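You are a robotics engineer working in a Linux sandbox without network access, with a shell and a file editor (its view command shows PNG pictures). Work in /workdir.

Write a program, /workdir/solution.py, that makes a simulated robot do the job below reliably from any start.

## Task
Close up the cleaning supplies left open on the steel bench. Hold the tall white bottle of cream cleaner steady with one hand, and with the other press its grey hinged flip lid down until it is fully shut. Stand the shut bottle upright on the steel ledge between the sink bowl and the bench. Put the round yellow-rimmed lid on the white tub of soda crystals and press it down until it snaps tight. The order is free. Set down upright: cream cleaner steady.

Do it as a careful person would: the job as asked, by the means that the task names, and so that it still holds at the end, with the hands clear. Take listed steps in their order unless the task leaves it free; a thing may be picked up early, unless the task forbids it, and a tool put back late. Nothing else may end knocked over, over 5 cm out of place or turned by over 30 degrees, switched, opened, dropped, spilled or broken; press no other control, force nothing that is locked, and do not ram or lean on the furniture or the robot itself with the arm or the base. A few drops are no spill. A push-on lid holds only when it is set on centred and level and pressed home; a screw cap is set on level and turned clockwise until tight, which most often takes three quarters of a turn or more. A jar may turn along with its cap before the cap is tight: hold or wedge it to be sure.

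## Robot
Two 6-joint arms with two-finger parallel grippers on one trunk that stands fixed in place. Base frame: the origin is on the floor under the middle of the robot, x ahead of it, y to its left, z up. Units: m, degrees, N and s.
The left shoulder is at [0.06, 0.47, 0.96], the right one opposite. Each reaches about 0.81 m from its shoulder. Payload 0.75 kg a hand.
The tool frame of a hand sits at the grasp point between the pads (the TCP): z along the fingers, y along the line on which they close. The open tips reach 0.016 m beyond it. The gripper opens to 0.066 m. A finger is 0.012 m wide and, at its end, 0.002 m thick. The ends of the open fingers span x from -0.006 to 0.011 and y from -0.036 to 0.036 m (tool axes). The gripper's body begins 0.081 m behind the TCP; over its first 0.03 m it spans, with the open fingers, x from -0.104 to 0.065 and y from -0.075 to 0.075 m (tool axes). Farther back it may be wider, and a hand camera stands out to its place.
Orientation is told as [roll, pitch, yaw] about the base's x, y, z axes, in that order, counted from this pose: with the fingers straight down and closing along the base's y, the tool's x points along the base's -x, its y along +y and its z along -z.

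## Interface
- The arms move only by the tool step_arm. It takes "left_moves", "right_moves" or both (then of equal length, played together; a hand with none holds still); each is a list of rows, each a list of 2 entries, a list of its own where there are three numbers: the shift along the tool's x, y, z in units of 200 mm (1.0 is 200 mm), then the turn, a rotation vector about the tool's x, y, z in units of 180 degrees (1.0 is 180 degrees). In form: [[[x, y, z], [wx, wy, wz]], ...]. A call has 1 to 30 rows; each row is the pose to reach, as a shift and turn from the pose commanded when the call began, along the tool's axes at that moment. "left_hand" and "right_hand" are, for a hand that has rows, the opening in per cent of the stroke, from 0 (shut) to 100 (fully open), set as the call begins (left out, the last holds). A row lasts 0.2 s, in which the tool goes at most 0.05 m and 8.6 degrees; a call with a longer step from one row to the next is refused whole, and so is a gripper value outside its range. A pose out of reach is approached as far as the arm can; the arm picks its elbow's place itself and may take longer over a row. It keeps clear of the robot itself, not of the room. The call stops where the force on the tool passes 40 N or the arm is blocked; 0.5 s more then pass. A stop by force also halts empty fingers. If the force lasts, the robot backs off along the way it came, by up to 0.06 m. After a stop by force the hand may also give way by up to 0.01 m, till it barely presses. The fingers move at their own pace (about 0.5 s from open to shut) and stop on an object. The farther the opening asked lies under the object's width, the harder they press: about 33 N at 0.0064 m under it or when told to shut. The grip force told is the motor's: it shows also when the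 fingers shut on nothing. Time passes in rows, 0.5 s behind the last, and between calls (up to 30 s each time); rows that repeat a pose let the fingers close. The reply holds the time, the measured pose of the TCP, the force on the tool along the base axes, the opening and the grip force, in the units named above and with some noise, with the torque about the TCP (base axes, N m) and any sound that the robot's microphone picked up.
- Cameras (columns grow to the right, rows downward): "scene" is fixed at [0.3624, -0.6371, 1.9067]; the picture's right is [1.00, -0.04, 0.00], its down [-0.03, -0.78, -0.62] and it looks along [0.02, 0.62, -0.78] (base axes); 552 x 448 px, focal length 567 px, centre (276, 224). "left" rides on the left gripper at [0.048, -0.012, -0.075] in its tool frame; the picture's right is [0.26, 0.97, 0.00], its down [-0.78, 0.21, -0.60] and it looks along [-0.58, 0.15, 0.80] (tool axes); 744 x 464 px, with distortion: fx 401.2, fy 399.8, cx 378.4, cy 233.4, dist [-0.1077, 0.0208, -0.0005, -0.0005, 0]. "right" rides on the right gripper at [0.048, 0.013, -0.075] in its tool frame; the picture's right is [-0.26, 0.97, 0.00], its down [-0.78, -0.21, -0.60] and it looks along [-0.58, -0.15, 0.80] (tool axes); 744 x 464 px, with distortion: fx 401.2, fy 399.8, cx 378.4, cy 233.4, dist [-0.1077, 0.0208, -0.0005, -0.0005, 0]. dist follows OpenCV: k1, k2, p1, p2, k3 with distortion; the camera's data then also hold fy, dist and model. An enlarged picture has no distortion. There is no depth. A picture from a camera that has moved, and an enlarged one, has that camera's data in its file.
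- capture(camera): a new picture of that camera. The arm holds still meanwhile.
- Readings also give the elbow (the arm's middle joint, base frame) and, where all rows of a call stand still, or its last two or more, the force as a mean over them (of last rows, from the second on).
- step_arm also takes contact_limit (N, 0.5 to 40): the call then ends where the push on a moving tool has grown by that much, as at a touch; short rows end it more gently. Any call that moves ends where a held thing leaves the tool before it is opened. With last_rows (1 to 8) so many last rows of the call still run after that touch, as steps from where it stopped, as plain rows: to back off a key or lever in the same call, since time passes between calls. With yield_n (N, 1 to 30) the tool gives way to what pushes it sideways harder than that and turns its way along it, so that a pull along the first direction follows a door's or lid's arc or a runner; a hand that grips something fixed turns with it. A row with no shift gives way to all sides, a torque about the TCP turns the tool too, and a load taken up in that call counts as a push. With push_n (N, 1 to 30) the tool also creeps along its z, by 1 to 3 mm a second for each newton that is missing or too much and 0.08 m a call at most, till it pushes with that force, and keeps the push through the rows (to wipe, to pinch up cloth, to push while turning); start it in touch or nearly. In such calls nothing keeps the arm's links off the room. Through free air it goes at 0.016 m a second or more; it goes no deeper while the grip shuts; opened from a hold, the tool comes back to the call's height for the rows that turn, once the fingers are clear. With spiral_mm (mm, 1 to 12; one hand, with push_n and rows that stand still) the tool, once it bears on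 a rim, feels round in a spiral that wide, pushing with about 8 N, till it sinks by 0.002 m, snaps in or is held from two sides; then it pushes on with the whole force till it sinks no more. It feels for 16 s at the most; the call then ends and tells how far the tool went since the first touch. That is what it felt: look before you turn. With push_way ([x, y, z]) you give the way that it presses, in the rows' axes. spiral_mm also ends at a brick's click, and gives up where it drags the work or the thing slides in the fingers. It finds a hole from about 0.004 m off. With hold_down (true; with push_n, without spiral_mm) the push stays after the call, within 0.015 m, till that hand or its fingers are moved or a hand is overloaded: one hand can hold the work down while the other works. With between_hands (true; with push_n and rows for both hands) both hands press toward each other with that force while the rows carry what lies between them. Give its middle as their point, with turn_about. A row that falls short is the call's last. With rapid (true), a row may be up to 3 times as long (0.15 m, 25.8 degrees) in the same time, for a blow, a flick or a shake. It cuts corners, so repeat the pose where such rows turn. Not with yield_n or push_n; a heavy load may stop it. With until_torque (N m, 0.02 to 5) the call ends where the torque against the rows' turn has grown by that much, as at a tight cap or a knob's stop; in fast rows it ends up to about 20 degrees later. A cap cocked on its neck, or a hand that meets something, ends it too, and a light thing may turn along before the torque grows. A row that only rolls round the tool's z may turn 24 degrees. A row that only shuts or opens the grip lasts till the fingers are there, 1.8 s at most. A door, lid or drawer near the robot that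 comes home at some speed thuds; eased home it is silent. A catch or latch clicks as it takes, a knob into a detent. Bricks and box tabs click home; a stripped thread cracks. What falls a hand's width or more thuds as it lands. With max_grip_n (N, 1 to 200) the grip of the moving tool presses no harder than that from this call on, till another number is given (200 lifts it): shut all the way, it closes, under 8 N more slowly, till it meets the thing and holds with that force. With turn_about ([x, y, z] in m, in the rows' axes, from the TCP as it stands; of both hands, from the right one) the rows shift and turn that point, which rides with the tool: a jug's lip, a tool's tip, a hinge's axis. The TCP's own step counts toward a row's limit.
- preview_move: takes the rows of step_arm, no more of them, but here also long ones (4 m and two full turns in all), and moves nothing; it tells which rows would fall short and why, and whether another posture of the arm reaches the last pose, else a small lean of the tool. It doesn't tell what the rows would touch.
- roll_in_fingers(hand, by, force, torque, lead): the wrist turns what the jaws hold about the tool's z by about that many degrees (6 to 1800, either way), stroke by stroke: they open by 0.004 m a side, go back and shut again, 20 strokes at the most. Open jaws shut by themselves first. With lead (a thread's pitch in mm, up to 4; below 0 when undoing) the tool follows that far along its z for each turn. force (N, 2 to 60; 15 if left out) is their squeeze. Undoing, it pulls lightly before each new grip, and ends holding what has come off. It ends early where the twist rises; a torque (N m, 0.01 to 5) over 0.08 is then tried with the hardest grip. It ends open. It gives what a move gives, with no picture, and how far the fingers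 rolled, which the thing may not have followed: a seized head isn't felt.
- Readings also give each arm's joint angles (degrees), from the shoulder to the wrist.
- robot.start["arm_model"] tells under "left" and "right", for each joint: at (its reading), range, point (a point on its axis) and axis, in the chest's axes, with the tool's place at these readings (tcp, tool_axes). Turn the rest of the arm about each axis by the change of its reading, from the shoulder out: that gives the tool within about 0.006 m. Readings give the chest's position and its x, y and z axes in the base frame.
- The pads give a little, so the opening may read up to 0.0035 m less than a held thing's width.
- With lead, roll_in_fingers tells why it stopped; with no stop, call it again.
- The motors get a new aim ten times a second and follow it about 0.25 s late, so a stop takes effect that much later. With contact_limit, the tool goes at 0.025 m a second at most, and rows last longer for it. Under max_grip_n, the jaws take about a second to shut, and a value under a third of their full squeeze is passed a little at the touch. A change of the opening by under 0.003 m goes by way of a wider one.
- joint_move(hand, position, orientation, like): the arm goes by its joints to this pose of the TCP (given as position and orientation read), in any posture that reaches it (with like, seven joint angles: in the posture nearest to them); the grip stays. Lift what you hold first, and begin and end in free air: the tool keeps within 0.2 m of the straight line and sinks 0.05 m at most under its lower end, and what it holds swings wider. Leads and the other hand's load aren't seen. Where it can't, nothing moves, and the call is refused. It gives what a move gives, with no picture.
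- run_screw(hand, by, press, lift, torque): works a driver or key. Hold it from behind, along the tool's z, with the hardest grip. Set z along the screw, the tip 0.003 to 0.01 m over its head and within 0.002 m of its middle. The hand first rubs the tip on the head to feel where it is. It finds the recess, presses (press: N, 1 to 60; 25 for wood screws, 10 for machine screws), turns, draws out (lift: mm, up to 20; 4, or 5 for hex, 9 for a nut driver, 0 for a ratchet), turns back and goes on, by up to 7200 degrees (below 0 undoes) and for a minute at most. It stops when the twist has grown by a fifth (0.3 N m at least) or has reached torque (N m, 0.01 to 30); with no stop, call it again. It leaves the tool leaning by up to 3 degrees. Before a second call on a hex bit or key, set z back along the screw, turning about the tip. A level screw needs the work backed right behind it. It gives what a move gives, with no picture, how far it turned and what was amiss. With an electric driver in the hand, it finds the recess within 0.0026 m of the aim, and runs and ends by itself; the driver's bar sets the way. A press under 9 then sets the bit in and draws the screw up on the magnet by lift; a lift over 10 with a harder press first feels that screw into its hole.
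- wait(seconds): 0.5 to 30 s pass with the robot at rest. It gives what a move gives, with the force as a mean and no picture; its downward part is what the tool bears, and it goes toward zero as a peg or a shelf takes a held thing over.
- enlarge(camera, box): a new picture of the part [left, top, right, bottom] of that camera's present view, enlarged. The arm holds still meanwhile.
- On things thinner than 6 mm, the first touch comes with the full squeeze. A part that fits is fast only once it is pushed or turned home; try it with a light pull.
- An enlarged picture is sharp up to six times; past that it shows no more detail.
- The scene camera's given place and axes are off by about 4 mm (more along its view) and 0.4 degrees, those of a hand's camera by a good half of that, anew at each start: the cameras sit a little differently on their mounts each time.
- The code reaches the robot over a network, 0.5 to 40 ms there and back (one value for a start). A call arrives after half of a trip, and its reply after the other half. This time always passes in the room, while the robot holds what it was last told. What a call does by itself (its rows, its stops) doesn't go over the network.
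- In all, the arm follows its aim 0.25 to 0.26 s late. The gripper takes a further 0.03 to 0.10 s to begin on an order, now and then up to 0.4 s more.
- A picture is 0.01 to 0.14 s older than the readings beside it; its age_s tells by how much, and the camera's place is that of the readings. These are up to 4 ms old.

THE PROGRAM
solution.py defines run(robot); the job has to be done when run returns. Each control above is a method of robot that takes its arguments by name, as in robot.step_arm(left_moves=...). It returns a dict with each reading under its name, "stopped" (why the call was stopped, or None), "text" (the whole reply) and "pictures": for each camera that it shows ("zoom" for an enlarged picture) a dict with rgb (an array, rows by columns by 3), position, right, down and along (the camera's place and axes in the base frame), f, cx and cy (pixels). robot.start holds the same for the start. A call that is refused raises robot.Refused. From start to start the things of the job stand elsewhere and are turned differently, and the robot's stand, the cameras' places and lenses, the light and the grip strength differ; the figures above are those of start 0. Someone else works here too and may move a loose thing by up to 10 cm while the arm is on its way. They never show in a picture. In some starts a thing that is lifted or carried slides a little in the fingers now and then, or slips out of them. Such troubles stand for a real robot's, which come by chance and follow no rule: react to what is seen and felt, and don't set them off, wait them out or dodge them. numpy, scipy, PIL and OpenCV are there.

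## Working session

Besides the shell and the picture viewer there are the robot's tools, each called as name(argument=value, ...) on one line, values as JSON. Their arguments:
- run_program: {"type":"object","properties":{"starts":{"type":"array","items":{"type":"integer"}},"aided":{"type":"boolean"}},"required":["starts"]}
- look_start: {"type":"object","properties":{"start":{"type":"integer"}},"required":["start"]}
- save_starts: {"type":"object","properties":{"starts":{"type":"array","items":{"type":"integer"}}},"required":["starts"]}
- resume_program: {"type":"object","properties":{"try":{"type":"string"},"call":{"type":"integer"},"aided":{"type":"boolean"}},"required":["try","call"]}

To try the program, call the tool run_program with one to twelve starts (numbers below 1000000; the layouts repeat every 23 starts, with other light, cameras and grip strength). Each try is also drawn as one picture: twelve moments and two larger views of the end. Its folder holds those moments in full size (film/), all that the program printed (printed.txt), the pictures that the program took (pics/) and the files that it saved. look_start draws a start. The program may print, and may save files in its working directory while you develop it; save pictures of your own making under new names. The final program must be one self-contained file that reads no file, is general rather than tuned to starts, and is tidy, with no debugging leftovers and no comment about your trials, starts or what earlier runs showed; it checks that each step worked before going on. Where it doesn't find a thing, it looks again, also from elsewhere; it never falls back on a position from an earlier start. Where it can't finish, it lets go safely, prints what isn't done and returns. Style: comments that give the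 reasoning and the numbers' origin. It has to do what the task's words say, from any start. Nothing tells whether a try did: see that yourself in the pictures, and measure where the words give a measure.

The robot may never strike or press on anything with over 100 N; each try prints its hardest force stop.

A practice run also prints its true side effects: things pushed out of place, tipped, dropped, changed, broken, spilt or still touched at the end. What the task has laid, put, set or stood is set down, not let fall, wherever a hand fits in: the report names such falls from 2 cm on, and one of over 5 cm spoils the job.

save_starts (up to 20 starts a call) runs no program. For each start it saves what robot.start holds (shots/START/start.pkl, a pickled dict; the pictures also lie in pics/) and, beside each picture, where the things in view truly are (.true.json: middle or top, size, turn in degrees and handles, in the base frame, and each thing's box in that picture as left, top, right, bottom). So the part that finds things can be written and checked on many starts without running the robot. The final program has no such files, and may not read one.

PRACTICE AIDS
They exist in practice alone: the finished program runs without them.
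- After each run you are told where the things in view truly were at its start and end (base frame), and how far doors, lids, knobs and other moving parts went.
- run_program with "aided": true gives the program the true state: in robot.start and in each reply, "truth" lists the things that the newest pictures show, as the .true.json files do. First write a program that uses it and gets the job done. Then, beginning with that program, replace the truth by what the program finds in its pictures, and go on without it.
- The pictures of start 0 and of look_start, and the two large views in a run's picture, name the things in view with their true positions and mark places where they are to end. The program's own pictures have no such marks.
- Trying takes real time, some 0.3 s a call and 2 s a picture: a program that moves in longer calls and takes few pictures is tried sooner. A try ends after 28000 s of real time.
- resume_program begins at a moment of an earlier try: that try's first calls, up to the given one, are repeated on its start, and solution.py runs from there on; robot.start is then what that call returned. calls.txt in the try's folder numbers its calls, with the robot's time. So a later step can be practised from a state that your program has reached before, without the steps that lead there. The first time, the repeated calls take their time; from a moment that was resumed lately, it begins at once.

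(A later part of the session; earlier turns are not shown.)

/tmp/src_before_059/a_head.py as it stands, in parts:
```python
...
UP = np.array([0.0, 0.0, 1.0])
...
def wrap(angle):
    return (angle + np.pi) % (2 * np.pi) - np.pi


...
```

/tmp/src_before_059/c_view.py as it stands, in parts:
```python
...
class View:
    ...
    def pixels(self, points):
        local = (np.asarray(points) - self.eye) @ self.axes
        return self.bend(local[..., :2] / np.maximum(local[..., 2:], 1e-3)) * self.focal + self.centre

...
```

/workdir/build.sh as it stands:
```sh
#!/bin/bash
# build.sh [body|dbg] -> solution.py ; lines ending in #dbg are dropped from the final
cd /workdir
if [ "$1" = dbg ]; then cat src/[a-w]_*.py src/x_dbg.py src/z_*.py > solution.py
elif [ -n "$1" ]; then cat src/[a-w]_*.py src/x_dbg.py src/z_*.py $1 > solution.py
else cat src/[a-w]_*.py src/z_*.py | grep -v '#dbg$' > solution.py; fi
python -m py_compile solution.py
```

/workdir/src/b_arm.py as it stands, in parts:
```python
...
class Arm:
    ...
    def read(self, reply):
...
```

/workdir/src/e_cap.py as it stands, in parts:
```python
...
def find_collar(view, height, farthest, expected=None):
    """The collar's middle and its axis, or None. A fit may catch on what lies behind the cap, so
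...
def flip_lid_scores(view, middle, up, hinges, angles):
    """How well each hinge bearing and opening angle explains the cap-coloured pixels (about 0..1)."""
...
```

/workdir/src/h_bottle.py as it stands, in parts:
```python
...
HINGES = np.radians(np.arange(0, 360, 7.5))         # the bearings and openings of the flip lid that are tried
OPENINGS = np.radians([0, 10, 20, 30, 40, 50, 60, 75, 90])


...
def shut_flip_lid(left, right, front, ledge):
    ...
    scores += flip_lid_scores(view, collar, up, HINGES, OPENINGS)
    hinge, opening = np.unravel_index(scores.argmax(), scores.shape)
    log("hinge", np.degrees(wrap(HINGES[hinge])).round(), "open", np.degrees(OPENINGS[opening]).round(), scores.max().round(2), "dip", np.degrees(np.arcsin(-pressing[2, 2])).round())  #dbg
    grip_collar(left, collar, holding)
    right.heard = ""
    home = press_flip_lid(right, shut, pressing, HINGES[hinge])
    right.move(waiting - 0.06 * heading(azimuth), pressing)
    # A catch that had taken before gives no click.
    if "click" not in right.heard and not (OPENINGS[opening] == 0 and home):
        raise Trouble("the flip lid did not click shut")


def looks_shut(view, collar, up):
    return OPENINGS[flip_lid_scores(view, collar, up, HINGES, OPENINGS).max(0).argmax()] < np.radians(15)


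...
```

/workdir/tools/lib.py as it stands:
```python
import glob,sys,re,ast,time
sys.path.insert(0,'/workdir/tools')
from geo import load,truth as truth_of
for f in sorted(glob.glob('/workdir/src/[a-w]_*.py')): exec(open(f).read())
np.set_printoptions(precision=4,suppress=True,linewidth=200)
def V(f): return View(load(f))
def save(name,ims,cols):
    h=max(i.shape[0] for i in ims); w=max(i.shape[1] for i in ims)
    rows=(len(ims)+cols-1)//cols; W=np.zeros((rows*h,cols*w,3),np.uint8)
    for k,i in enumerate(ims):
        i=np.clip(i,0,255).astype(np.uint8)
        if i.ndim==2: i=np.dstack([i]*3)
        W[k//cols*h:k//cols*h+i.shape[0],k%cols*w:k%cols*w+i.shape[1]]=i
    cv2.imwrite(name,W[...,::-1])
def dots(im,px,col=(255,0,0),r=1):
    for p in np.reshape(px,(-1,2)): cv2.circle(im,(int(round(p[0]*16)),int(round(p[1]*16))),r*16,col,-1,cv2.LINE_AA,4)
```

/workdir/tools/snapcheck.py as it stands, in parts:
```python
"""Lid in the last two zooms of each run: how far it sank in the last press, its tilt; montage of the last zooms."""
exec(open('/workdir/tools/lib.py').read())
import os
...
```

run_program(starts=[2013,2014,2015,2016,2017,2018,2019,2020,2021,2022,2023,2029])

```text
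start 2013: the program ran to its end; ended at 198 s after 123 calls; force stops 0; side effects: none; picture: runs/063_start2013/film.png
truly, at the start (base frame, m): cream cleaner bottle middle [0.275, -0.08, 1.036], turned 152.0 degrees; cream cleaner flip lid middle [0.277, -0.092, 1.193], turned to 50.0 degrees (shut 0.0, open 165.0); sink ledge top [0.59, 0.245, 0.88], turned -90.0 degrees; soda crystals tub middle [0.418, -0.121, 0.942], turned -100.0 degrees; lid middle [0.37, -0.28, 0.893], turned -90.0 degrees; teaspoon middle [0.53, -0.585, 0.895], turned -88.0 degrees; dish brush middle [0.578, -0.48, 0.908], turned 86.0 degrees
truly, at the end (base frame, m): cream cleaner bottle middle [0.595, 0.263, 1.028], turned -168.0 degrees; cream cleaner flip lid middle [0.595, 0.263, 1.177], turned to -0.0 degrees (shut 0.0, open 165.0); soda crystals tub middle [0.42, -0.12, 0.942], turned -100.0 degrees; teaspoon middle [0.53, -0.585, 0.895], turned -88.0 degrees; cereal bowl middle [0.585, -0.73, 0.922], turned -90.0 degrees
truly, parts that move: cream cleaner flip lid turns from 0 (shut) to 165 (open) degrees: 50 at the start, -0 to 50 on the way, -0 at the end; spray trigger turns from 0 (shut) to 20 (open) degrees: -0 at the start, -0 to -0 on the way, -0 at the end; tap spout turns from -55 (shut) to 55 (open) degrees: 0 at the start, 0 to 0 on the way, 0 at the end; dish soap dispenser push pad slides from 0 (shut) to 12 (open) mm: -0 at the start, -0 to -0 on the way, -0 at the end; top drawer slides from 0 (shut) to 420 (open) mm: 0 at the start, 0 to 0 on the way, 0 at the end
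All done.

start 2014: the program ran to its end; ended at 270 s after 198 calls; force stops 0; side effects: none; picture: runs/063_start2014/film.png
truly, at the start (base frame, m): cream cleaner bottle middle [0.419, 0.114, 1.036], turned 131.0 degrees; cream cleaner flip lid middle [0.417, 0.102, 1.193], turned to 50.0 degrees (shut 0.0, open 165.0); sink ledge top [0.59, 0.295, 0.88], turned -90.0 degrees; soda crystals tub middle [0.372, -0.075, 0.942], turned 40.0 degrees; teaspoon middle [0.53, -0.535, 0.895], turned -88.0 degrees; lid middle [0.37, -0.23, 0.893], turned -90.0 degrees; dish brush middle [0.578, -0.43, 0.908], turned 86.0 degrees; cereal bowl middle [0.585, -0.68, 0.922], turned -90.0 degrees
truly, at the end (base frame, m): cream cleaner bottle middle [0.603, 0.279, 1.028], turned 152.0 degrees; cream cleaner flip lid middle [0.604, 0.277, 1.179], turned to 11.0 degrees (shut 0.0, open 165.0); soda crystals tub middle [0.372, -0.075, 0.942], turned 40.0 degrees; teaspoon middle [0.53, -0.535, 0.895], turned -88.0 degrees; cereal bowl middle [0.585, -0.68, 0.922], turned -90.0 degrees
truly, parts that move: cream cleaner flip lid turns from 0 (shut) to 165 (open) degrees: 50 at the start, -0 to 50 on the way, 11 at the end; dish soap dispenser push pad slides from 0 (shut) to 12 (open) mm: -0 at the start, -0 to -0 on the way, -0 at the end; spray trigger turns from 0 (shut) to 20 (open) degrees: -0 at the start, -0 to -0 on the way, -0 at the end; tap spout turns from -55 (shut) to 55 (open) degrees: 0 at the start, 0 to 0 on the way, 0 at the end; top drawer slides from 0 (shut) to 420 (open) mm: 0 at the start, 0 to 0 on the way, 0 at the end
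close_bottle: the bottle slipped out of the fingers
close_bottle: the bottle slipped out of the fingers
All done.

start 2015: the program ran to its end; ended at 174 s after 115 calls; force stops 0; side effects: none; picture: runs/063_start2015/film.png
truly, at the start (base frame, m): cream cleaner bottle middle [0.348, 0.087, 1.036], turned 91.0 degrees; cream cleaner flip lid middle [0.338, 0.079, 1.193], turned to 50.0 degrees (shut 0.0, open 165.0); sink ledge top [0.64, 0.245, 0.88], turned -90.0 degrees; soda crystals tub middle [0.471, -0.056, 0.942], turned -77.0 degrees; lid middle [0.42, -0.28, 0.893], turned -90.0 degrees; teaspoon middle [0.58, -0.585, 0.895], turned -88.0 degrees; dish brush middle [0.628, -0.48, 0.908], turned 86.0 degrees
truly, at the end (base frame, m): cream cleaner bottle middle [0.635, 0.245, 1.028], turned 135.0 degrees; cream cleaner flip lid middle [0.635, 0.245, 1.177], turned to -0.0 degrees (shut 0.0, open 165.0); sink ledge top [0.64, 0.245, 0.88], turned -90.0 degrees; soda crystals tub middle [0.472, -0.056, 0.942], turned -77.0 degrees; folding stool middle [0.049, 0.662, 0.518], turned -90.0 degrees
truly, parts that move: cream cleaner flip lid turns from 0 (shut) to 165 (open) degrees: 50 at the start, -0 to 50 on the way, -0 at the end; dish soap dispenser push pad slides from 0 (shut) to 12 (open) mm: -0 at the start, -0 to -0 on the way, -0 at the end; spray trigger turns from 0 (shut) to 20 (open) degrees: -0 at the start, -0 to -0 on the way, -0 at the end; tap lever turns from 0 (shut) to 38 (open) degrees: 0 at the start, 0 to 0 on the way, 0 at the end; tap spout turns from -55 (shut) to 55 (open) degrees: 0 at the start, 0 to 0 on the way, 0 at the end; glasswasher program dial turns from 0 (shut) to 240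 (open) degrees: 0 at the start, 0 to 0 on the way, 0 at the end; glasswasher power button slides from 0 (shut) to 2 (open) mm: -0 at the start, -0 to -0 on the way, -0 at the end
All done.

start 2016: the program ran to its end; ended at 208 s after 138 calls; force stops 0; side effects: none; picture: runs/063_start2016/film.png
truly, at the start (base frame, m): cream cleaner bottle middle [0.389, 0.092, 1.036], turned -158.0 degrees; cream cleaner flip lid middle [0.4, 0.086, 1.193], turned to 50.0 degrees (shut 0.0, open 165.0); sink ledge top [0.64, 0.295, 0.88], turned -90.0 degrees; soda crystals tub middle [0.352, -0.087, 0.942], turned 79.0 degrees; lid middle [0.42, -0.23, 0.893], turned -90.0 degrees; teaspoon middle [0.58, -0.535, 0.895], turned -88.0 degrees; dish brush middle [0.628, -0.43, 0.908], turned 86.0 degrees
truly, at the end (base frame, m): cream cleaner bottle middle [0.65, 0.278, 1.028], turned -130.0 degrees; cream cleaner flip lid middle [0.65, 0.278, 1.177], turned to -0.0 degrees (shut 0.0, open 165.0); soda crystals tub middle [0.352, -0.087, 0.942], turned 79.0 degrees; teaspoon middle [0.58, -0.535, 0.895], turned -88.0 degrees; folding stool middle [0.049, 0.712, 0.518], turned -90.0 degrees
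truly, parts that move: cream cleaner flip lid turns from 0 (shut) to 165 (open) degrees: 50 at the start, -0 to 50 on the way, -0 at the end; dish soap dispenser push pad slides from 0 (shut) to 12 (open) mm: -0 at the start, -0 to -0 on the way, -0 at the end; spray trigger turns from 0 (shut) to 20 (open) degrees: -0 at the start, -0 to -0 on the way, -0 at the end; tap lever turns from 0 (shut) to 38 (open) degrees: 0 at the start, 0 to 0 on the way, 0 at the end; tap spout turns from -55 (shut) to 55 (open) degrees: 0 at the start, 0 to 0 on the way, 0 at the end; glasswasher start button slides from 0 (shut) to 2 (open) mm: -0 at the start, -0 to -0 on the way, -0 at the end; glasswasher program dial turns from 0 (shut) to 240 (open) degrees: 0 at the start, 0 to 0 on the way, 0 at the end; glasswasher power button slides from 0 (shut) to 2 (open) mm: -0 at the start, -0 to -0 on the way, -0 at the end
All done.

start 2017: the program ran to its end; ended at 216 s after 122 calls; force stops 0; side effects: none; picture: runs/063_start2017/film.png
truly, at the start (base frame, m): cream cleaner bottle middle [0.404, 0.059, 1.036], turned 3.0 degrees; cream cleaner flip lid middle [0.396, 0.068, 1.193], turned to 50.0 degrees (shut 0.0, open 165.0); sink ledge top [0.59, 0.295, 0.88], turned -90.0 degrees; soda crystals tub middle [0.39, -0.053, 0.942], turned 162.0 degrees; teaspoon middle [0.53, -0.535, 0.895], turned -88.0 degrees; lid middle [0.37, -0.23, 0.893], turned -90.0 degrees; dish brush middle [0.578, -0.43, 0.908], turned 86.0 degrees; cereal bowl middle [0.585, -0.68, 0.922], turned -90.0 degrees
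truly, at the end (base frame, m): cream cleaner bottle middle [0.596, 0.302, 1.028], turned 40.0 degrees; cream cleaner flip lid middle [0.596, 0.301, 1.177], turned to -0.0 degrees (shut 0.0, open 165.0); sink ledge top [0.59, 0.295, 0.88], turned -90.0 degrees; soda crystals tub middle [0.393, -0.05, 0.942], turned 161.0 degrees; teaspoon middle [0.53, -0.535, 0.895], turned -88.0 degrees; cereal bowl middle [0.585, -0.68, 0.922], turned -90.0 degrees
truly, parts that move: cream cleaner flip lid turns from 0 (shut) to 165 (open) degrees: 50 at the start, -0 to 50 on the way, -0 at the end; dish soap dispenser push pad slides from 0 (shut) to 12 (open) mm: -0 at the start, -0 to -0 on the way, -0 at the end; spray trigger turns from 0 (shut) to 20 (open) degrees: -0 at the start, -0 to -0 on the way, -0 at the end; tap lever turns from 0 (shut) to 38 (open) degrees: 0 at the start, 0 to 0 on the way, 0 at the end; tap spout turns from -55 (shut) to 55 (open) degrees: 0 at the start, 0 to 0 on the way, 0 at the end; glasswasher program dial turns from 0 (shut) to 240 (open) degrees: 0 at the start, 0 to 0 on the way, 0 at the end
All done.

start 2018: the program ran to its end; ended at 196 s after 116 calls; force stops 0; side effects: none; picture: runs/063_start2018/film.png
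truly, at the start (base frame, m): cream cleaner bottle middle [0.432, -0.069, 1.036], turned 80.0 degrees; cream cleaner flip lid middle [0.421, -0.075, 1.193], turned to 50.0 degrees (shut 0.0, open 165.0); sink ledge top [0.69, 0.195, 0.88], turned -90.0 degrees; soda crystals tub middle [0.471, -0.201, 0.942], turned 88.0 degrees; lid middle [0.47, -0.33, 0.893], turned -90.0 degrees
truly, at the end (base frame, m): cream cleaner bottle middle [0.672, 0.181, 1.028], turned 111.0 degrees; cream cleaner flip lid middle [0.672, 0.181, 1.177], turned to -0.0 degrees (shut 0.0, open 165.0); soda crystals tub middle [0.476, -0.2, 0.942], turned 88.0 degrees; folding stool middle [0.099, 0.612, 0.518], turned -90.0 degrees
truly, parts that move: cream cleaner flip lid turns from 0 (shut) to 165 (open) degrees: 50 at the start, -0 to 50 on the way, -0 at the end; dish soap dispenser push pad slides from 0 (shut) to 12 (open) mm: -0 at the start, -0 to -0 on the way, -0 at the end; spray trigger turns from 0 (shut) to 20 (open) degrees: -0 at the start, -0 to -0 on the way, -0 at the end; tap lever turns from 0 (shut) to 38 (open) degrees: 0 at the start, 0 to 0 on the way, 0 at the end; tap spout turns from -55 (shut) to 55 (open) degrees: 0 at the start, 0 to 0 on the way, 0 at the end; glasswasher start button slides from 0 (shut) to 2 (open) mm: -0 at the start, -0 to -0 on the way, -0 at the end; glasswasher program dial turns from 0 (shut) to 240 (open) degrees: 0 at the start, 0 to 0 on the way, 0 at the end
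All done.

start 2019: the program ran to its end; ended at 222 s after 139 calls; force stops 0; side effects: none; picture: runs/063_start2019/film.png
truly, at the start (base frame, m): cream cleaner bottle middle [0.49, 0.076, 1.036], turned -2.0 degrees; cream cleaner flip lid middle [0.483, 0.086, 1.193], turned to 50.0 degrees (shut 0.0, open 165.0); sink ledge top [0.59, 0.245, 0.88], turned -90.0 degrees; soda crystals tub middle [0.362, -0.144, 0.942], turned 5.0 degrees; lid middle [0.37, -0.28, 0.893], turned -90.0 degrees; teaspoon middle [0.53, -0.585, 0.895], turned -88.0 degrees; dish brush middle [0.578, -0.48, 0.908], turned 86.0 degrees
truly, at the end (base frame, m): cream cleaner bottle middle [0.587, 0.253, 1.028], turned 19.0 degrees; cream cleaner flip lid middle [0.587, 0.253, 1.177], turned to -0.0 degrees (shut 0.0, open 165.0); soda crystals tub middle [0.363, -0.144, 0.942], turned 5.0 degrees; teaspoon middle [0.53, -0.585, 0.895], turned -88.0 degrees; cereal bowl middle [0.585, -0.73, 0.922], turned -90.0 degrees
truly, parts that move: cream cleaner flip lid turns from 0 (shut) to 165 (open) degrees: 50 at the start, -0 to 50 on the way, -0 at the end; dish soap dispenser push pad slides from 0 (shut) to 12 (open) mm: -0 at the start, -0 to -0 on the way, -0 at the end; tap spout turns from -55 (shut) to 55 (open) degrees: 0 at the start, 0 to 0 on the way, 0 at the end; spray trigger turns from 0 (shut) to 20 (open) degrees: -0 at the start, -0 to -0 on the way, -0 at the end; top drawer slides from 0 (shut) to 420 (open) mm: 0 at the start, 0 to 0 on the way, 0 at the end
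All done.

start 2020: the program ran to its end; ended at 247 s after 165 calls; force stops 0; side effects: none; picture: runs/063_start2020/film.png
truly, at the start (base frame, m): cream cleaner bottle middle [0.513, 0.085, 1.036], turned 54.0 degrees; cream cleaner flip lid middle [0.501, 0.085, 1.193], turned to 50.0 degrees (shut 0.0, open 165.0); soda crystals tub middle [0.387, -0.108, 0.942], turned 132.0 degrees; lid middle [0.42, -0.28, 0.893], turned -90.0 degrees; teaspoon middle [0.58, -0.585, 0.895], turned -88.0 degrees; dish brush middle [0.628, -0.48, 0.908], turned 86.0 degrees
truly, at the end (base frame, m): cream cleaner bottle middle [0.629, 0.226, 1.028], turned 48.0 degrees; cream cleaner flip lid middle [0.629, 0.226, 1.177], turned to -0.0 degrees (shut 0.0, open 165.0); sink ledge top [0.64, 0.245, 0.88], turned -90.0 degrees; soda crystals tub middle [0.39, -0.107, 0.942], turned 132.0 degrees; teaspoon middle [0.58, -0.585, 0.895], turned -88.0 degrees
truly, parts that move: cream cleaner flip lid turns from 0 (shut) to 165 (open) degrees: 50 at the start, -0 to 50 on the way, -0 at the end; dish soap dispenser push pad slides from 0 (shut) to 12 (open) mm: -0 at the start, -0 to -0 on the way, -0 at the end; tap spout turns from -55 (shut) to 55 (open) degrees: 0 at the start, 0 to 0 on the way, 0 at the end; spray trigger turns from 0 (shut) to 20 (open) degrees: -0 at the start, -0 to -0 on the way, -0 at the end; glasswasher start button slides from 0 (shut) to 2 (open) mm: -0 at the start, -0 to -0 on the way, -0 at the end; glasswasher program dial turns from 0 (shut) to 240 (open) degrees: 0 at the start, 0 to 0 on the way, 0 at the end; glasswasher power button slides from 0 (shut) to 2 (open) mm: -0 at the start, -0 to -0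 on the way, -0 at the end
close_bottle: the bottle slipped out of the fingers
All done.

start 2021: the program ran to its end; ended at 183 s after 123 calls; force stops 0; side effects: none; picture: runs/063_start2021/film.png
truly, at the start (base frame, m): cream cleaner bottle middle [0.375, -0.027, 1.036], turned -87.0 degrees; cream cleaner flip lid middle [0.384, -0.019, 1.193], turned to 50.0 degrees (shut 0.0, open 165.0); sink ledge top [0.64, 0.295, 0.88], turned -90.0 degrees; soda crystals tub middle [0.48, -0.08, 0.942], turned -87.0 degrees; lid middle [0.42, -0.23, 0.893], turned -90.0 degrees; teaspoon middle [0.58, -0.535, 0.895], turned -88.0 degrees; dish brush middle [0.628, -0.43, 0.908], turned 86.0 degrees
truly, at the end (base frame, m): cream cleaner bottle middle [0.637, 0.281, 1.028], turned -41.0 degrees; cream cleaner flip lid middle [0.637, 0.281, 1.177], turned to -0.0 degrees (shut 0.0, open 165.0); sink ledge top [0.64, 0.295, 0.88], turned -90.0 degrees; soda crystals tub middle [0.484, -0.078, 0.942], turned -87.0 degrees; teaspoon middle [0.58, -0.535, 0.895], turned -88.0 degrees
truly, parts that move: cream cleaner flip lid turns from 0 (shut) to 165 (open) degrees: 50 at the start, -0 to 50 on the way, -0 at the end; dish soap dispenser push pad slides from 0 (shut) to 12 (open) mm: -0 at the start, -0 to -0 on the way, -0 at the end; spray trigger turns from 0 (shut) to 20 (open) degrees: -0 at the start, -0 to -0 on the way, -0 at the end; tap spout turns from -55 (shut) to 55 (open) degrees: 0 at the start, 0 to 0 on the way, 0 at the end; top drawer slides from 0 (shut) to 420 (open) mm: 0 at the start, 0 to 0 on the way, 0 at the end; glasswasher program dial turns from 0 (shut) to 240 (open) degrees: 0 at the start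, 0 to 0 on the way, 0 at the end
All done.

start 2022: the program ran to its end; ended at 200 s after 124 calls; force stops 0; side effects: none; picture: runs/063_start2022/film.png
truly, at the start (base frame, m): cream cleaner bottle middle [0.35, -0.001, 1.036], turned -113.0 degrees; cream cleaner flip lid middle [0.362, 0.002, 1.193], turned to 50.0 degrees (shut 0.0, open 165.0); sink ledge top [0.64, 0.195, 0.88], turned -90.0 degrees; soda crystals tub middle [0.422, -0.179, 0.942], turned 169.0 degrees; lid middle [0.42, -0.33, 0.893], turned -90.0 degrees; dish brush middle [0.628, -0.53, 0.908], turned 86.0 degrees; teaspoon middle [0.58, -0.635, 0.895], turned -88.0 degrees
truly, at the end (base frame, m): cream cleaner bottle middle [0.654, 0.184, 1.028], turned -89.0 degrees; cream cleaner flip lid middle [0.653, 0.184, 1.177], turned to -0.0 degrees (shut 0.0, open 165.0); sink ledge top [0.64, 0.195, 0.88], turned -90.0 degrees; soda crystals tub middle [0.423, -0.179, 0.942], turned 169.0 degrees; teaspoon middle [0.58, -0.635, 0.895], turned -88.0 degrees
truly, parts that move: cream cleaner flip lid turns from 0 (shut) to 165 (open) degrees: 50 at the start, -0 to 50 on the way, -0 at the end; dish soap dispenser push pad slides from 0 (shut) to 12 (open) mm: -0 at the start, -0 to -0 on the way, -0 at the end; spray trigger turns from 0 (shut) to 20 (open) degrees: -0 at the start, -0 to -0 on the way, -0 at the end; tap lever turns from 0 (shut) to 38 (open) degrees: 0 at the start, 0 to 0 on the way, 0 at the end; tap spout turns from -55 (shut) to 55 (open) degrees: 0 at the start, 0 to 0 on the way, 0 at the end; glasswasher start button slides from 0 (shut) to 2 (open) mm: -0 at the start, -0 to -0 on the way, -0 at the end
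All done.

start 2023: the program ran to its end; ended at 216 s after 140 calls; force stops 0; side effects: none; picture: runs/063_start2023/film.png
truly, at the start (base frame, m): cream cleaner bottle middle [0.533, 0.014, 1.036], turned -171.0 degrees; cream cleaner flip lid middle [0.542, 0.006, 1.193], turned to 50.0 degrees (shut 0.0, open 165.0); sink ledge top [0.64, 0.195, 0.88], turned -90.0 degrees; soda crystals tub middle [0.393, -0.126, 0.942], turned 25.0 degrees; lid middle [0.42, -0.33, 0.893], turned -90.0 degrees; dish brush middle [0.628, -0.53, 0.908], turned 86.0 degrees; teaspoon middle [0.58, -0.635, 0.895], turned -88.0 degrees
truly, at the end (base frame, m): cream cleaner bottle middle [0.633, 0.191, 1.028], turned -149.0 degrees; cream cleaner flip lid middle [0.632, 0.191, 1.177], turned to -0.0 degrees (shut 0.0, open 165.0); soda crystals tub middle [0.397, -0.127, 0.942], turned 27.0 degrees; teaspoon middle [0.58, -0.635, 0.895], turned -88.0 degrees
truly, parts that move: cream cleaner flip lid turns from 0 (shut) to 165 (open) degrees: 50 at the start, -0 to 50 on the way, -0 at the end; dish soap dispenser push pad slides from 0 (shut) to 12 (open) mm: -0 at the start, -0 to -0 on the way, -0 at the end; spray trigger turns from 0 (shut) to 20 (open) degrees: -0 at the start, -0 to -0 on the way, -0 at the end; tap lever turns from 0 (shut) to 38 (open) degrees: 0 at the start, 0 to 0 on the way, 0 at the end; tap spout turns from -55 (shut) to 55 (open) degrees: 0 at the start, 0 to 0 on the way, 0 at the end; top drawer slides from 0 (shut) to 420 (open) mm: 0 at the start, 0 to 0 on the way, 0 at the end
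All done.

start 2029: the program ran to its end; ended at 193 s after 122 calls; force stops 0; side effects: none; picture: runs/063_start2029/film.png
truly, at the start (base frame, m): cream cleaner bottle middle [0.396, 0.068, 1.036], turned -71.0 degrees; cream cleaner flip lid middle [0.403, 0.078, 1.193], turned to 50.0 degrees (shut 0.0, open 165.0); sink ledge top [0.69, 0.295, 0.88], turned -90.0 degrees; soda crystals tub middle [0.413, -0.092, 0.942], turned -5.0 degrees; lid middle [0.47, -0.23, 0.893], turned -90.0 degrees; teaspoon middle [0.63, -0.535, 0.895], turned -88.0 degrees
truly, at the end (base frame, m): cream cleaner bottle middle [0.681, 0.276, 1.028], turned -37.0 degrees; cream cleaner flip lid middle [0.681, 0.275, 1.177], turned to -0.0 degrees (shut 0.0, open 165.0); soda crystals tub middle [0.414, -0.091, 0.942], turned -5.0 degrees
truly, parts that move: cream cleaner flip lid turns from 0 (shut) to 165 (open) degrees: 50 at the start, -0 to 50 on the way, -0 at the end; dish soap dispenser push pad slides from 0 (shut) to 12 (open) mm: -0 at the start, -0 to -0 on the way, -0 at the end; spray trigger turns from 0 (shut) to 20 (open) degrees: -0 at the start, -0 to -0 on the way, -0 at the end; tap lever turns from 0 (shut) to 38 (open) degrees: 0 at the start, 0 to 0 on the way, 0 at the end; tap spout turns from -55 (shut) to 55 (open) degrees: 0 at the start, 0 to 0 on the way, 0 at the end; glasswasher start button slides from 0 (shut) to 2 (open) mm: -0 at the start, -0 to -0 on the way, -0 at the end; top drawer slides from 0 (shut) to 420 (open) mm: 0 at the start, 0 to 0 on the way, 0 at the end; glasswasher program dial turns from 0 (shut) to 240 (open) degrees: 0 at the start, 0 to 0 on the way, 0 at the end
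All done.
```

```bash
cd /workdir; python tools/snapcheck.py 063; cat > /tmp/t2014.py <<'EOF'
exec(open('/workdir/tools/lib.py').read())
import os
def log(*a): pass
ims=[]
fine=np.radians([-8,-4,0,4,8,12,16,20,30,50])
for f in sorted(glob.glob('/workdir/runs/063_start2014/pics/*_left.png'))[1:]:
    v=V(f); r=find_collar(v,1.163,0.45)
    if r is None or np.linalg.norm(r[0]-v.eye)>0.2: continue
    s=flip_lid_scores(v,r[0],r[1],HINGES,fine)
    h,o=np.unravel_index(s.argmax(),s.shape)
    print(os.path.basename(f),r[0],round(np.linalg.norm(r[0]-v.eye),2),'hinge',round(np.degrees(wrap(HINGES[h]))),s.max(0).round(3))
    c=v.pixels(r[0]+0.012*UP); k=0.03/np.linalg.norm(r[0]-v.eye)*400
    M=cv2.getRotationMatrix2D(tuple(c),195,150/k); M[:,2]+=150-c
    im=cv2.warpAffine(v.rgb,M,(300,300),flags=cv2.INTER_CUBIC); im=255*(np.clip(im,0,255)/255)**0.7
    cv2.putText(im,os.path.basename(f)[:3],(4,20),0,.7,(255,255,0),2); ims.append(im)
save('/workdir/view/m.png',ims,5)
EOF
OMP_NUM_THREADS=1 python /tmp/t2014.py
```

```text
063_start2013 tilt before/after [0.4 0.4] dz mm -1.2 across-sight -2.1 All done.
063_start2014 tilt before/after [0.3 0.3] dz mm -1.3 across-sight -1.4 All done.
063_start2015 tilt before/after [0.3 0.3] dz mm -1.1 across-sight -1.1 All done.
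063_start2016 tilt before/after [0.2 0.2] dz mm -1.0 across-sight -0.4 All done.
063_start2017 tilt before/after [0.3 0.3] dz mm -1.0 across-sight 2.5 All done.
063_start2018 tilt before/after [0.1 0.1] dz mm -1.3 across-sight -1.3 All done.
063_start2019 tilt before/after [0.5 0.5] dz mm -1.2 across-sight -1.3 All done.
063_start2020 tilt before/after [0.5 0.5] dz mm -1.2 across-sight -1.4 All done.
063_start2021 tilt before/after [0.3 0.3] dz mm -1.4 across-sight -3.5 All done.
063_start2022 tilt before/after [0.3 0.3] dz mm -1.2 across-sight -1.3 All done.
063_start2023 tilt before/after [0.1 0.1] dz mm -1.4 across-sight -1.3 All done.
063_start2029 tilt before/after [0.1 0.2] dz mm -1.6 across-sight -1.8 All done.
021_left.png [0.4179 0.1115 1.1558] 0.14 hinge -97 [-0.039 -0.063 -0.101 -0.098 -0.067 -0.036  0.023  0.096  0.325  0.952]
023_left.png [0.4175 0.111  1.1553] 0.14 hinge -97 [-0.058 -0.083 -0.118 -0.113 -0.095 -0.074 -0.025  0.043  0.297  0.985]
025_left.png [0.4173 0.1112 1.1566] 0.11 hinge -90 [-0.087 -0.084 -0.079 -0.094 -0.096 -0.047  0.062  0.177  0.532  1.014]
055_left.png [0.4146 0.1037 1.156 ] 0.14 hinge -97 [0.165 0.187 0.222 0.274 0.347 0.446 0.578 0.619 0.386 0.137]
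057_left.png [0.414  0.1036 1.1555] 0.15 hinge -97 [0.162 0.191 0.225 0.283 0.361 0.469 0.602 0.645 0.391 0.174]
059_left.png [0.4148 0.1031 1.1567] 0.11 hinge -90 [0.242 0.266 0.303 0.36  0.449 0.576 0.711 0.754 0.533 0.409]
084_left.png [0.385  0.0668 1.1556] 0.14 hinge -97 [0.027 0.059 0.105 0.171 0.268 0.388 0.54  0.598 0.342 0.117]
086_left.png [0.3845 0.0661 1.1554] 0.15 hinge -97 [-0.014  0.014  0.059  0.137  0.24   0.367  0.536  0.597  0.329  0.11 ]
089_left.png [0.3851 0.0658 1.1563] 0.11 hinge -97 [0.018 0.047 0.099 0.179 0.298 0.448 0.643 0.738 0.529 0.369]
120_left.png [0.3867 0.0674 1.1562] 0.15 hinge -90 [ 0.167  0.197  0.236  0.335  0.461  0.465  0.415  0.34   0.12  -0.194]
122_left.png [0.3861 0.0668 1.1557] 0.15 hinge -112 [ 0.157  0.188  0.217  0.323  0.443  0.472  0.396  0.333  0.109 -0.175]
125_left.png [0.3865 0.0662 1.1568] 0.11 hinge -97 [0.198 0.241 0.297 0.44  0.555 0.593 0.508 0.395 0.226 0.14 ]
157_left.png [0.6042 0.2732 1.1485] 0.14 hinge -60 [ 0.187  0.222  0.265  0.366  0.502  0.563  0.465  0.421  0.204 -0.09 ]
159_left.png [0.6021 0.2732 1.1483] 0.14 hinge -83 [ 0.169  0.198  0.238  0.349  0.486  0.511  0.45   0.377  0.158 -0.156]
```

View /workdir/view/m.png

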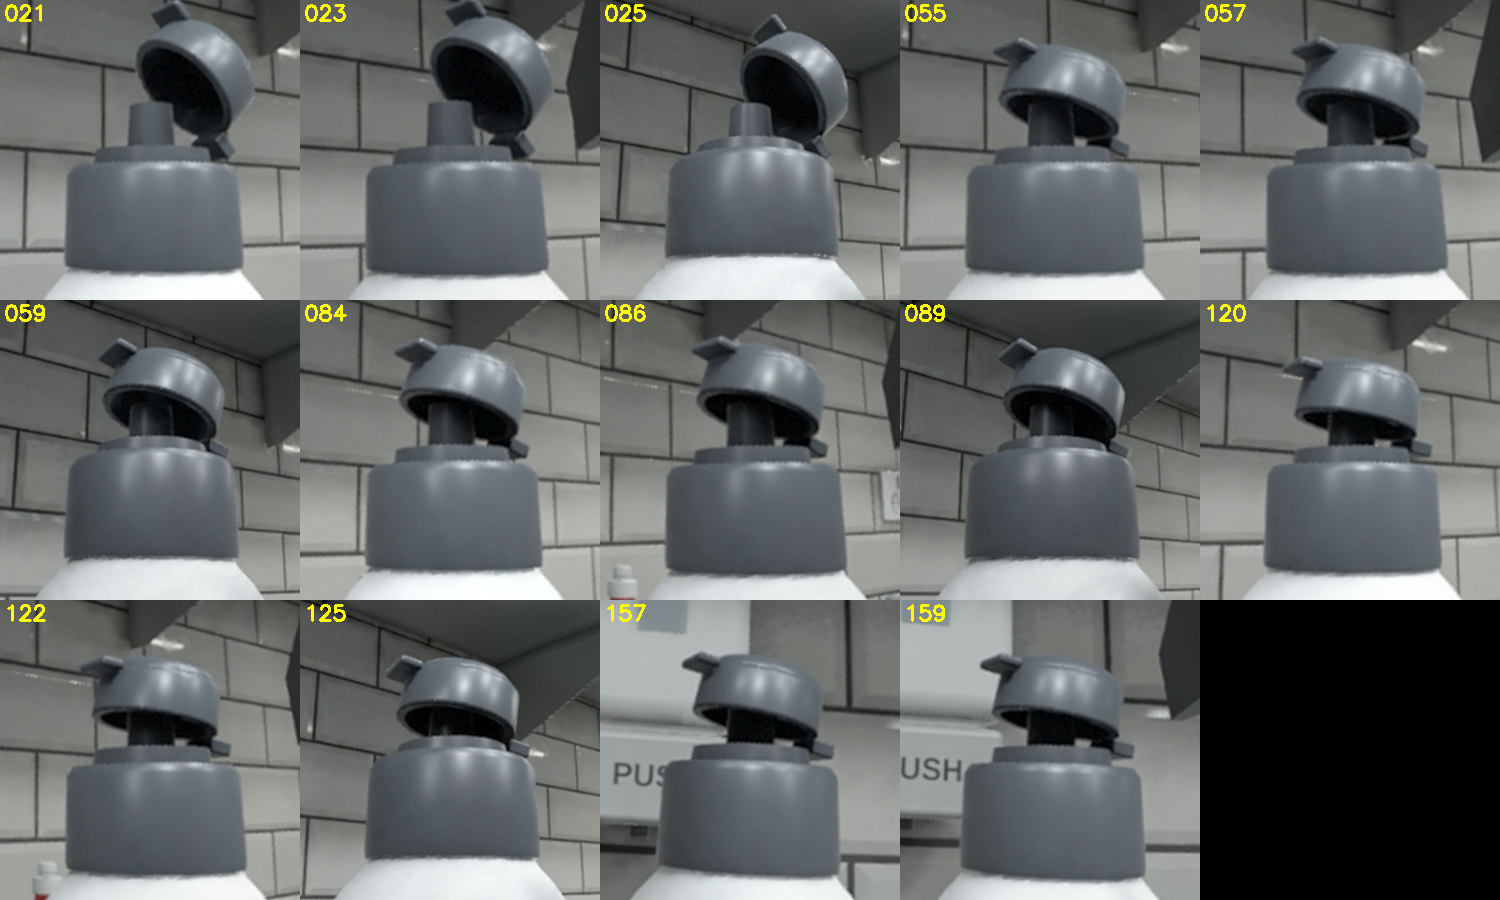

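```bash
cd /workdir && cat > /tmp/t_shut.py <<'EOF'
exec(open('/workdir/tools/lib.py').read())
import os,pickle
from multiprocessing import Pool
cv2.setNumThreads(1)
def log(*a): pass
fine=np.radians([-8,-4,0,2,4,6,8,10,12,16,20])
def work(d):
    out=[]
    files=sorted(glob.glob(d+'/pics/*_left.png'),key=lambda f:int(os.path.basename(f).split('_')[0]))
    for f in files[::-1][:4]:
        v=V(f)
        if v.eye[1]<0.15 or v.eye[0]<0.38: continue
        r=find_collar(v,1.155,0.3)
        if r is None or np.linalg.norm(r[0]-v.eye)>0.2: continue
        s=flip_lid_scores(v,r[0],r[1],HINGES,fine)
        out.append((f,r,s))
        if len(out)==2: break
    return out
ds=sorted(sum((glob.glob(f'/workdir/runs/{n}_*') for n in '047 048 055 056 057 058 059 060 061 062 063'.split()),[]))
with Pool(2) as p: R=sum(p.map(work,ds),[])
pickle.dump(R,open('/tmp/shut.pkl','wb'))
import collections
print(len(R),sorted(collections.Counter(int(round(np.degrees(fine[s.max(0).argmax()]))) for f,r,s in R).items()))
for f,r,s in sorted(R,key=lambda x:-(x[2].max(0)[7]-x[2].max(0)[2]))[:14]: print(f[14:],s.max(0).round(2))
EOF
time OMP_NUM_THREADS=1 OPENBLAS_NUM_THREADS=1 python /tmp/t_shut.py
```

```text
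230 [(-4, 15), (0, 142), (2, 64), (4, 7), (10, 2)]
063_start2014/pics/159_left.png [0.17 0.2  0.24 0.28 0.35 0.41 0.49 0.54 0.51 0.45 0.38]
063_start2014/pics/157_left.png [0.19 0.22 0.27 0.31 0.37 0.44 0.5  0.57 0.56 0.46 0.42]
057_start112/pics/076_left.png [0.28 0.33 0.4  0.44 0.45 0.43 0.43 0.41 0.37 0.28 0.19]
047_start74/pics/059_left.png [0.36 0.43 0.49 0.52 0.52 0.51 0.5  0.49 0.48 0.45 0.41]
057_start112/pics/074_left.png [0.28 0.33 0.4  0.44 0.45 0.43 0.41 0.4  0.38 0.3  0.22]
057_start120/pics/073_left.png [0.37 0.43 0.49 0.51 0.51 0.49 0.47 0.46 0.45 0.41 0.38]
063_start2013/pics/075_left.png [0.3  0.36 0.43 0.47 0.47 0.45 0.41 0.38 0.37 0.3  0.22]
063_start2019/pics/095_left.png [0.32 0.37 0.42 0.46 0.46 0.44 0.41 0.38 0.36 0.29 0.19]
056_start100/pics/095_left.png [0.33 0.39 0.47 0.5  0.5  0.48 0.44 0.42 0.4  0.32 0.23]
063_start2029/pics/072_left.png [0.35 0.41 0.47 0.51 0.51 0.49 0.44 0.42 0.4  0.36 0.31]
048_start89/pics/060_left.png [0.33 0.39 0.45 0.48 0.47 0.44 0.4  0.39 0.37 0.27 0.18]
056_start100/pics/092_left.png [0.37 0.43 0.49 0.53 0.53 0.52 0.48 0.43 0.4  0.37 0.29]
059_start125/pics/095_left.png [0.32 0.38 0.45 0.49 0.47 0.44 0.41 0.39 0.38 0.29 0.19]
063_start2017/pics/077_left.png [0.29 0.35 0.4  0.44 0.42 0.39 0.36 0.33 0.31 0.23 0.13]
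real	3m17.873s
user	4m34.688s
sys	1m42.886s
```

```bash
cd /workdir && python - <<'EOF'
p='src/h_bottle.py'
s=open(p).read()
for old,new in [
("OPENINGS = np.radians([0, 10, 20, 30, 40, 50, 60, 75, 90])\n",
 "OPENINGS = np.radians([0, 4, 8, 12, 16, 20, 30, 40, 50, 60, 75, 90])\nAJAR = np.radians(6)                                # the pictures tell the opening to 4 degrees\n"),
("not (OPENINGS[opening] == 0 and home)","not (OPENINGS[opening] < 2 * AJAR and home)"),
(".max(0).argmax()] < np.radians(15)",".max(0).argmax()] < AJAR"),
]:
    assert old in s,old
    s=s.replace(old,new)
open(p,'w').write(s)
EOF
./build.sh && python tools/unused.py; cp solution.py /tmp/final_v3.py
```

```text
long lines [] lines 1618
```

run_program(starts=[2014,2020,97,2006])

```text
start 2014: the program ran to its end; ended at 199 s after 142 calls; force stops 0; side effects: none; picture: runs/064_start2014/film.png
truly, at the start (base frame, m): cream cleaner bottle middle [0.419, 0.114, 1.036], turned 131.0 degrees; cream cleaner flip lid middle [0.417, 0.102, 1.193], turned to 50.0 degrees (shut 0.0, open 165.0); sink ledge top [0.59, 0.295, 0.88], turned -90.0 degrees; soda crystals tub middle [0.372, -0.075, 0.942], turned 40.0 degrees; teaspoon middle [0.53, -0.535, 0.895], turned -88.0 degrees; lid middle [0.37, -0.23, 0.893], turned -90.0 degrees; dish brush middle [0.578, -0.43, 0.908], turned 86.0 degrees; cereal bowl middle [0.585, -0.68, 0.922], turned -90.0 degrees
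truly, at the end (base frame, m): cream cleaner bottle middle [0.605, 0.282, 1.028], turned 150.0 degrees; cream cleaner flip lid middle [0.605, 0.282, 1.177], turned to -0.0 degrees (shut 0.0, open 165.0); soda crystals tub middle [0.373, -0.075, 0.942], turned 39.0 degrees; teaspoon middle [0.53, -0.535, 0.895], turned -88.0 degrees; cereal bowl middle [0.585, -0.68, 0.922], turned -90.0 degrees
truly, parts that move: cream cleaner flip lid turns from 0 (shut) to 165 (open) degrees: 50 at the start, -0 to 50 on the way, -0 at the end; dish soap dispenser push pad slides from 0 (shut) to 12 (open) mm: -0 at the start, -0 to -0 on the way, -0 at the end; spray trigger turns from 0 (shut) to 20 (open) degrees: -0 at the start, -0 to -0 on the way, -0 at the end; tap spout turns from -55 (shut) to 55 (open) degrees: 0 at the start, 0 to 0 on the way, 0 at the end; top drawer slides from 0 (shut) to 420 (open) mm: 0 at the start, 0 to 0 on the way, 0 at the end
All done.

start 2020: the program ran to its end; ended at 203 s after 140 calls; force stops 0; side effects: none; picture: runs/064_start2020/film.png
truly, at the start (base frame, m): cream cleaner bottle middle [0.513, 0.085, 1.036], turned 54.0 degrees; cream cleaner flip lid middle [0.501, 0.085, 1.193], turned to 50.0 degrees (shut 0.0, open 165.0); soda crystals tub middle [0.387, -0.108, 0.942], turned 132.0 degrees; lid middle [0.42, -0.28, 0.893], turned -90.0 degrees; teaspoon middle [0.58, -0.585, 0.895], turned -88.0 degrees; dish brush middle [0.628, -0.48, 0.908], turned 86.0 degrees
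truly, at the end (base frame, m): cream cleaner bottle middle [0.634, 0.238, 1.028], turned 55.0 degrees; cream cleaner flip lid middle [0.634, 0.238, 1.177], turned to -0.0 degrees (shut 0.0, open 165.0); sink ledge top [0.64, 0.245, 0.88], turned -90.0 degrees; soda crystals tub middle [0.39, -0.107, 0.942], turned 131.0 degrees; teaspoon middle [0.58, -0.585, 0.895], turned -88.0 degrees
truly, parts that move: cream cleaner flip lid turns from 0 (shut) to 165 (open) degrees: 50 at the start, -0 to 50 on the way, -0 at the end; dish soap dispenser push pad slides from 0 (shut) to 12 (open) mm: -0 at the start, -0 to -0 on the way, -0 at the end; tap lever turns from 0 (shut) to 38 (open) degrees: 0 at the start, 0 to 0 on the way, 0 at the end; tap spout turns from -55 (shut) to 55 (open) degrees: 0 at the start, 0 to 0 on the way, 0 at the end; spray trigger turns from 0 (shut) to 20 (open) degrees: -0 at the start, -0 to -0 on the way, -0 at the end; glasswasher start button slides from 0 (shut) to 2 (open) mm: -0 at the start, -0 to -0 on the way, -0 at the end; glasswasher program dial turns from 0 (shut) to 240 (open) degrees: 0 at the start, 0 to 0 on the way, 0 at the end; top drawer slides from 0 (shut) to 420 (open) mm: 0 at the start, 0 to 0 on the way, 0 at the end
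All done.

start 97: the program ran to its end; ended at 201 s after 126 calls; force stops 0; side effects: none; picture: runs/064_start97/film.png
truly, at the start (base frame, m): cream cleaner bottle middle [0.396, 0.068, 1.036], turned -71.0 degrees; cream cleaner flip lid middle [0.403, 0.078, 1.193], turned to 50.0 degrees (shut 0.0, open 165.0); sink ledge top [0.69, 0.295, 0.88], turned -90.0 degrees; soda crystals tub middle [0.413, -0.092, 0.942], turned -5.0 degrees; lid middle [0.47, -0.23, 0.893], turned -90.0 degrees; teaspoon middle [0.63, -0.535, 0.895], turned -88.0 degrees
truly, at the end (base frame, m): cream cleaner bottle middle [0.683, 0.29, 1.028], turned -35.0 degrees; cream cleaner flip lid middle [0.683, 0.29, 1.177], turned to -0.0 degrees (shut 0.0, open 165.0); sink ledge top [0.69, 0.295, 0.88], turned -90.0 degrees; soda crystals tub middle [0.416, -0.091, 0.942], turned -5.0 degrees; folding stool middle [0.099, 0.712, 0.518], turned -90.0 degrees
truly, parts that move: cream cleaner flip lid turns from 0 (shut) to 165 (open) degrees: 50 at the start, -0 to 50 on the way, -0 at the end; dish soap dispenser push pad slides from 0 (shut) to 12 (open) mm: -0 at the start, -0 to -0 on the way, -0 at the end; spray trigger turns from 0 (shut) to 20 (open) degrees: -0 at the start, -0 to -0 on the way, -0 at the end; tap spout turns from -55 (shut) to 55 (open) degrees: 0 at the start, 0 to 0 on the way, 0 at the end; tap lever turns from 0 (shut) to 38 (open) degrees: 0 at the start, 0 to 0 on the way, 0 at the end; glasswasher start button slides from 0 (shut) to 2 (open) mm: -0 at the start, -0 to -0 on the way, -0 at the end; glasswasher program dial turns from 0 (shut) to 240 (open) degrees: 0 at the start, 0 to 0 on the way, 0 at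 the end; glasswasher power button slides from 0 (shut) to 2 (open) mm: -0 at the start, -0 to -0 on the way, -0 at the end
All done.

start 2006: the program ran to its end; ended at 192 s after 119 calls; force stops 0; side effects: none; picture: runs/064_start2006/film.png
truly, at the start (base frame, m): cream cleaner bottle middle [0.396, 0.068, 1.036], turned -71.0 degrees; cream cleaner flip lid middle [0.403, 0.078, 1.193], turned to 50.0 degrees (shut 0.0, open 165.0); sink ledge top [0.69, 0.295, 0.88], turned -90.0 degrees; soda crystals tub middle [0.413, -0.092, 0.942], turned -5.0 degrees; lid middle [0.47, -0.23, 0.893], turned -90.0 degrees; teaspoon middle [0.63, -0.535, 0.895], turned -88.0 degrees
truly, at the end (base frame, m): cream cleaner bottle middle [0.682, 0.279, 1.028], turned -37.0 degrees; cream cleaner flip lid middle [0.682, 0.279, 1.177], turned to -0.0 degrees (shut 0.0, open 165.0); soda crystals tub middle [0.417, -0.091, 0.942], turned -5.0 degrees
truly, parts that move: cream cleaner flip lid turns from 0 (shut) to 165 (open) degrees: 50 at the start, -0 to 50 on the way, -0 at the end; dish soap dispenser push pad slides from 0 (shut) to 12 (open) mm: -0 at the start, -0 to -0 on the way, -0 at the end; spray trigger turns from 0 (shut) to 20 (open) degrees: -0 at the start, -0 to -0 on the way, -0 at the end; tap spout turns from -55 (shut) to 55 (open) degrees: 0 at the start, 0 to 0 on the way, 0 at the end; glasswasher start button slides from 0 (shut) to 2 (open) mm: -0 at the start, -0 to -0 on the way, -0 at the end; top drawer slides from 0 (shut) to 420 (open) mm: 0 at the start, 0 to 0 on the way, 0 at the end; glasswasher program dial turns from 0 (shut) to 240 (open) degrees: 0 at the start, 0 to 0 on the way,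 0 at the end
All done.
```

```bash
cd /workdir && sed -n 72,104p runs/063_start2014/calls.txt | tr '\n' ';'; echo; ls runs/063_start2014/pics/*.png | xargs -n1 basename | tr '\n' ' '; ls /tmp/*.py | head -50; grep -l "robot.start" /tmp/*.py | head
```

```text
72 87.5 s step_arm;73 87.6 s capture;74 89.6 s step_arm;75 89.6 s capture;76 90.7 s step_arm;77 91.5 s step_arm;78 93.5 s step_arm;79 95.1 s step_arm;80 95.8 s step_arm;81 96.5 s step_arm;82 99.1 s step_arm;83 100.6 s step_arm;84 101.5 s step_arm;85 103.5 s step_arm;86 104.6 s step_arm;87 105.6 s step_arm;88 107.7 s step_arm;89 109.5 s step_arm;90 110.2 s step_arm;91 111.2 s step_arm;92 115.9 s step_arm;93 116.9 s step_arm;94 118.0 s step_arm;95 119.7 s step_arm;96 120.7 s step_arm;97 120.7 s capture;98 123.8 s step_arm;99 123.8 s capture;100 126.5 s step_arm;101 126.5 s capture;102 127.7 s step_arm;103 127.7 s capture;104 134.0 s step_arm;
000_left.png 000_right.png 000_scene.png 004_right.png 007_scene.png 009_left.png 012_left.png 015_scene.png 016_zoom.png 018_left.png 021_left.png 023_left.png 025_left.png 043_left.png 045_left.png 049_scene.png 050_zoom.png 052_left.png 055_left.png 057_left.png 059_left.png 073_left.png 076_right.png 078_right.png 080_right.png 084_left.png 086_left.png 089_left.png 115_left.png 118_left.png 120_left.png 122_left.png 125_left.png 157_left.png 159_left.png 164_scene.png 165_zoom.png 167_right.png 169_right.png 177_right.png 181_right.png 183_right.png 192_zoom.png 193_zoom.png 195_zoom.png 197_zoom.png 199_zoom.png 209_zoom.png 212_right.png 219_zoom.png 222_right.png 227_zoom.png /tmp/a.py
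/tmp/b.py
/tmp/b1.py
/tmp/body.py
/tmp/body_shift.py
/tmp/common.py
/tmp/ds.py
/tmp/ev.py
/tmp/ev2.py
/tmp/ev3.py
/tmp/final_v1.py
/tmp/final_v2.py
/tmp/final_v3.py
/tmp/fitdims.py
/tmp/lag.py
/tmp/mk.py
/tmp/mv.py
/tmp/pick.py
/tmp/stress.py
/tmp/t.py
/tmp/t1.py
/tmp/t2.py
/tmp/t2006.py
/tmp/t2014.py
/tmp/t3.py
/tmp/t4.py
/tmp/t5.py
/tmp/t6.py
/tmp/t7.py
/tmp/t8.py
/tmp/t9.py
/tmp/t_c2.py
/tmp/t_contrast.py
/tmp/t_measure.py
/tmp/t_shut.py
/tmp/b1.py
/tmp/body.py
/tmp/body_shift.py
/tmp/common.py
/tmp/final_v1.py
/tmp/final_v2.py
/tmp/final_v3.py
```

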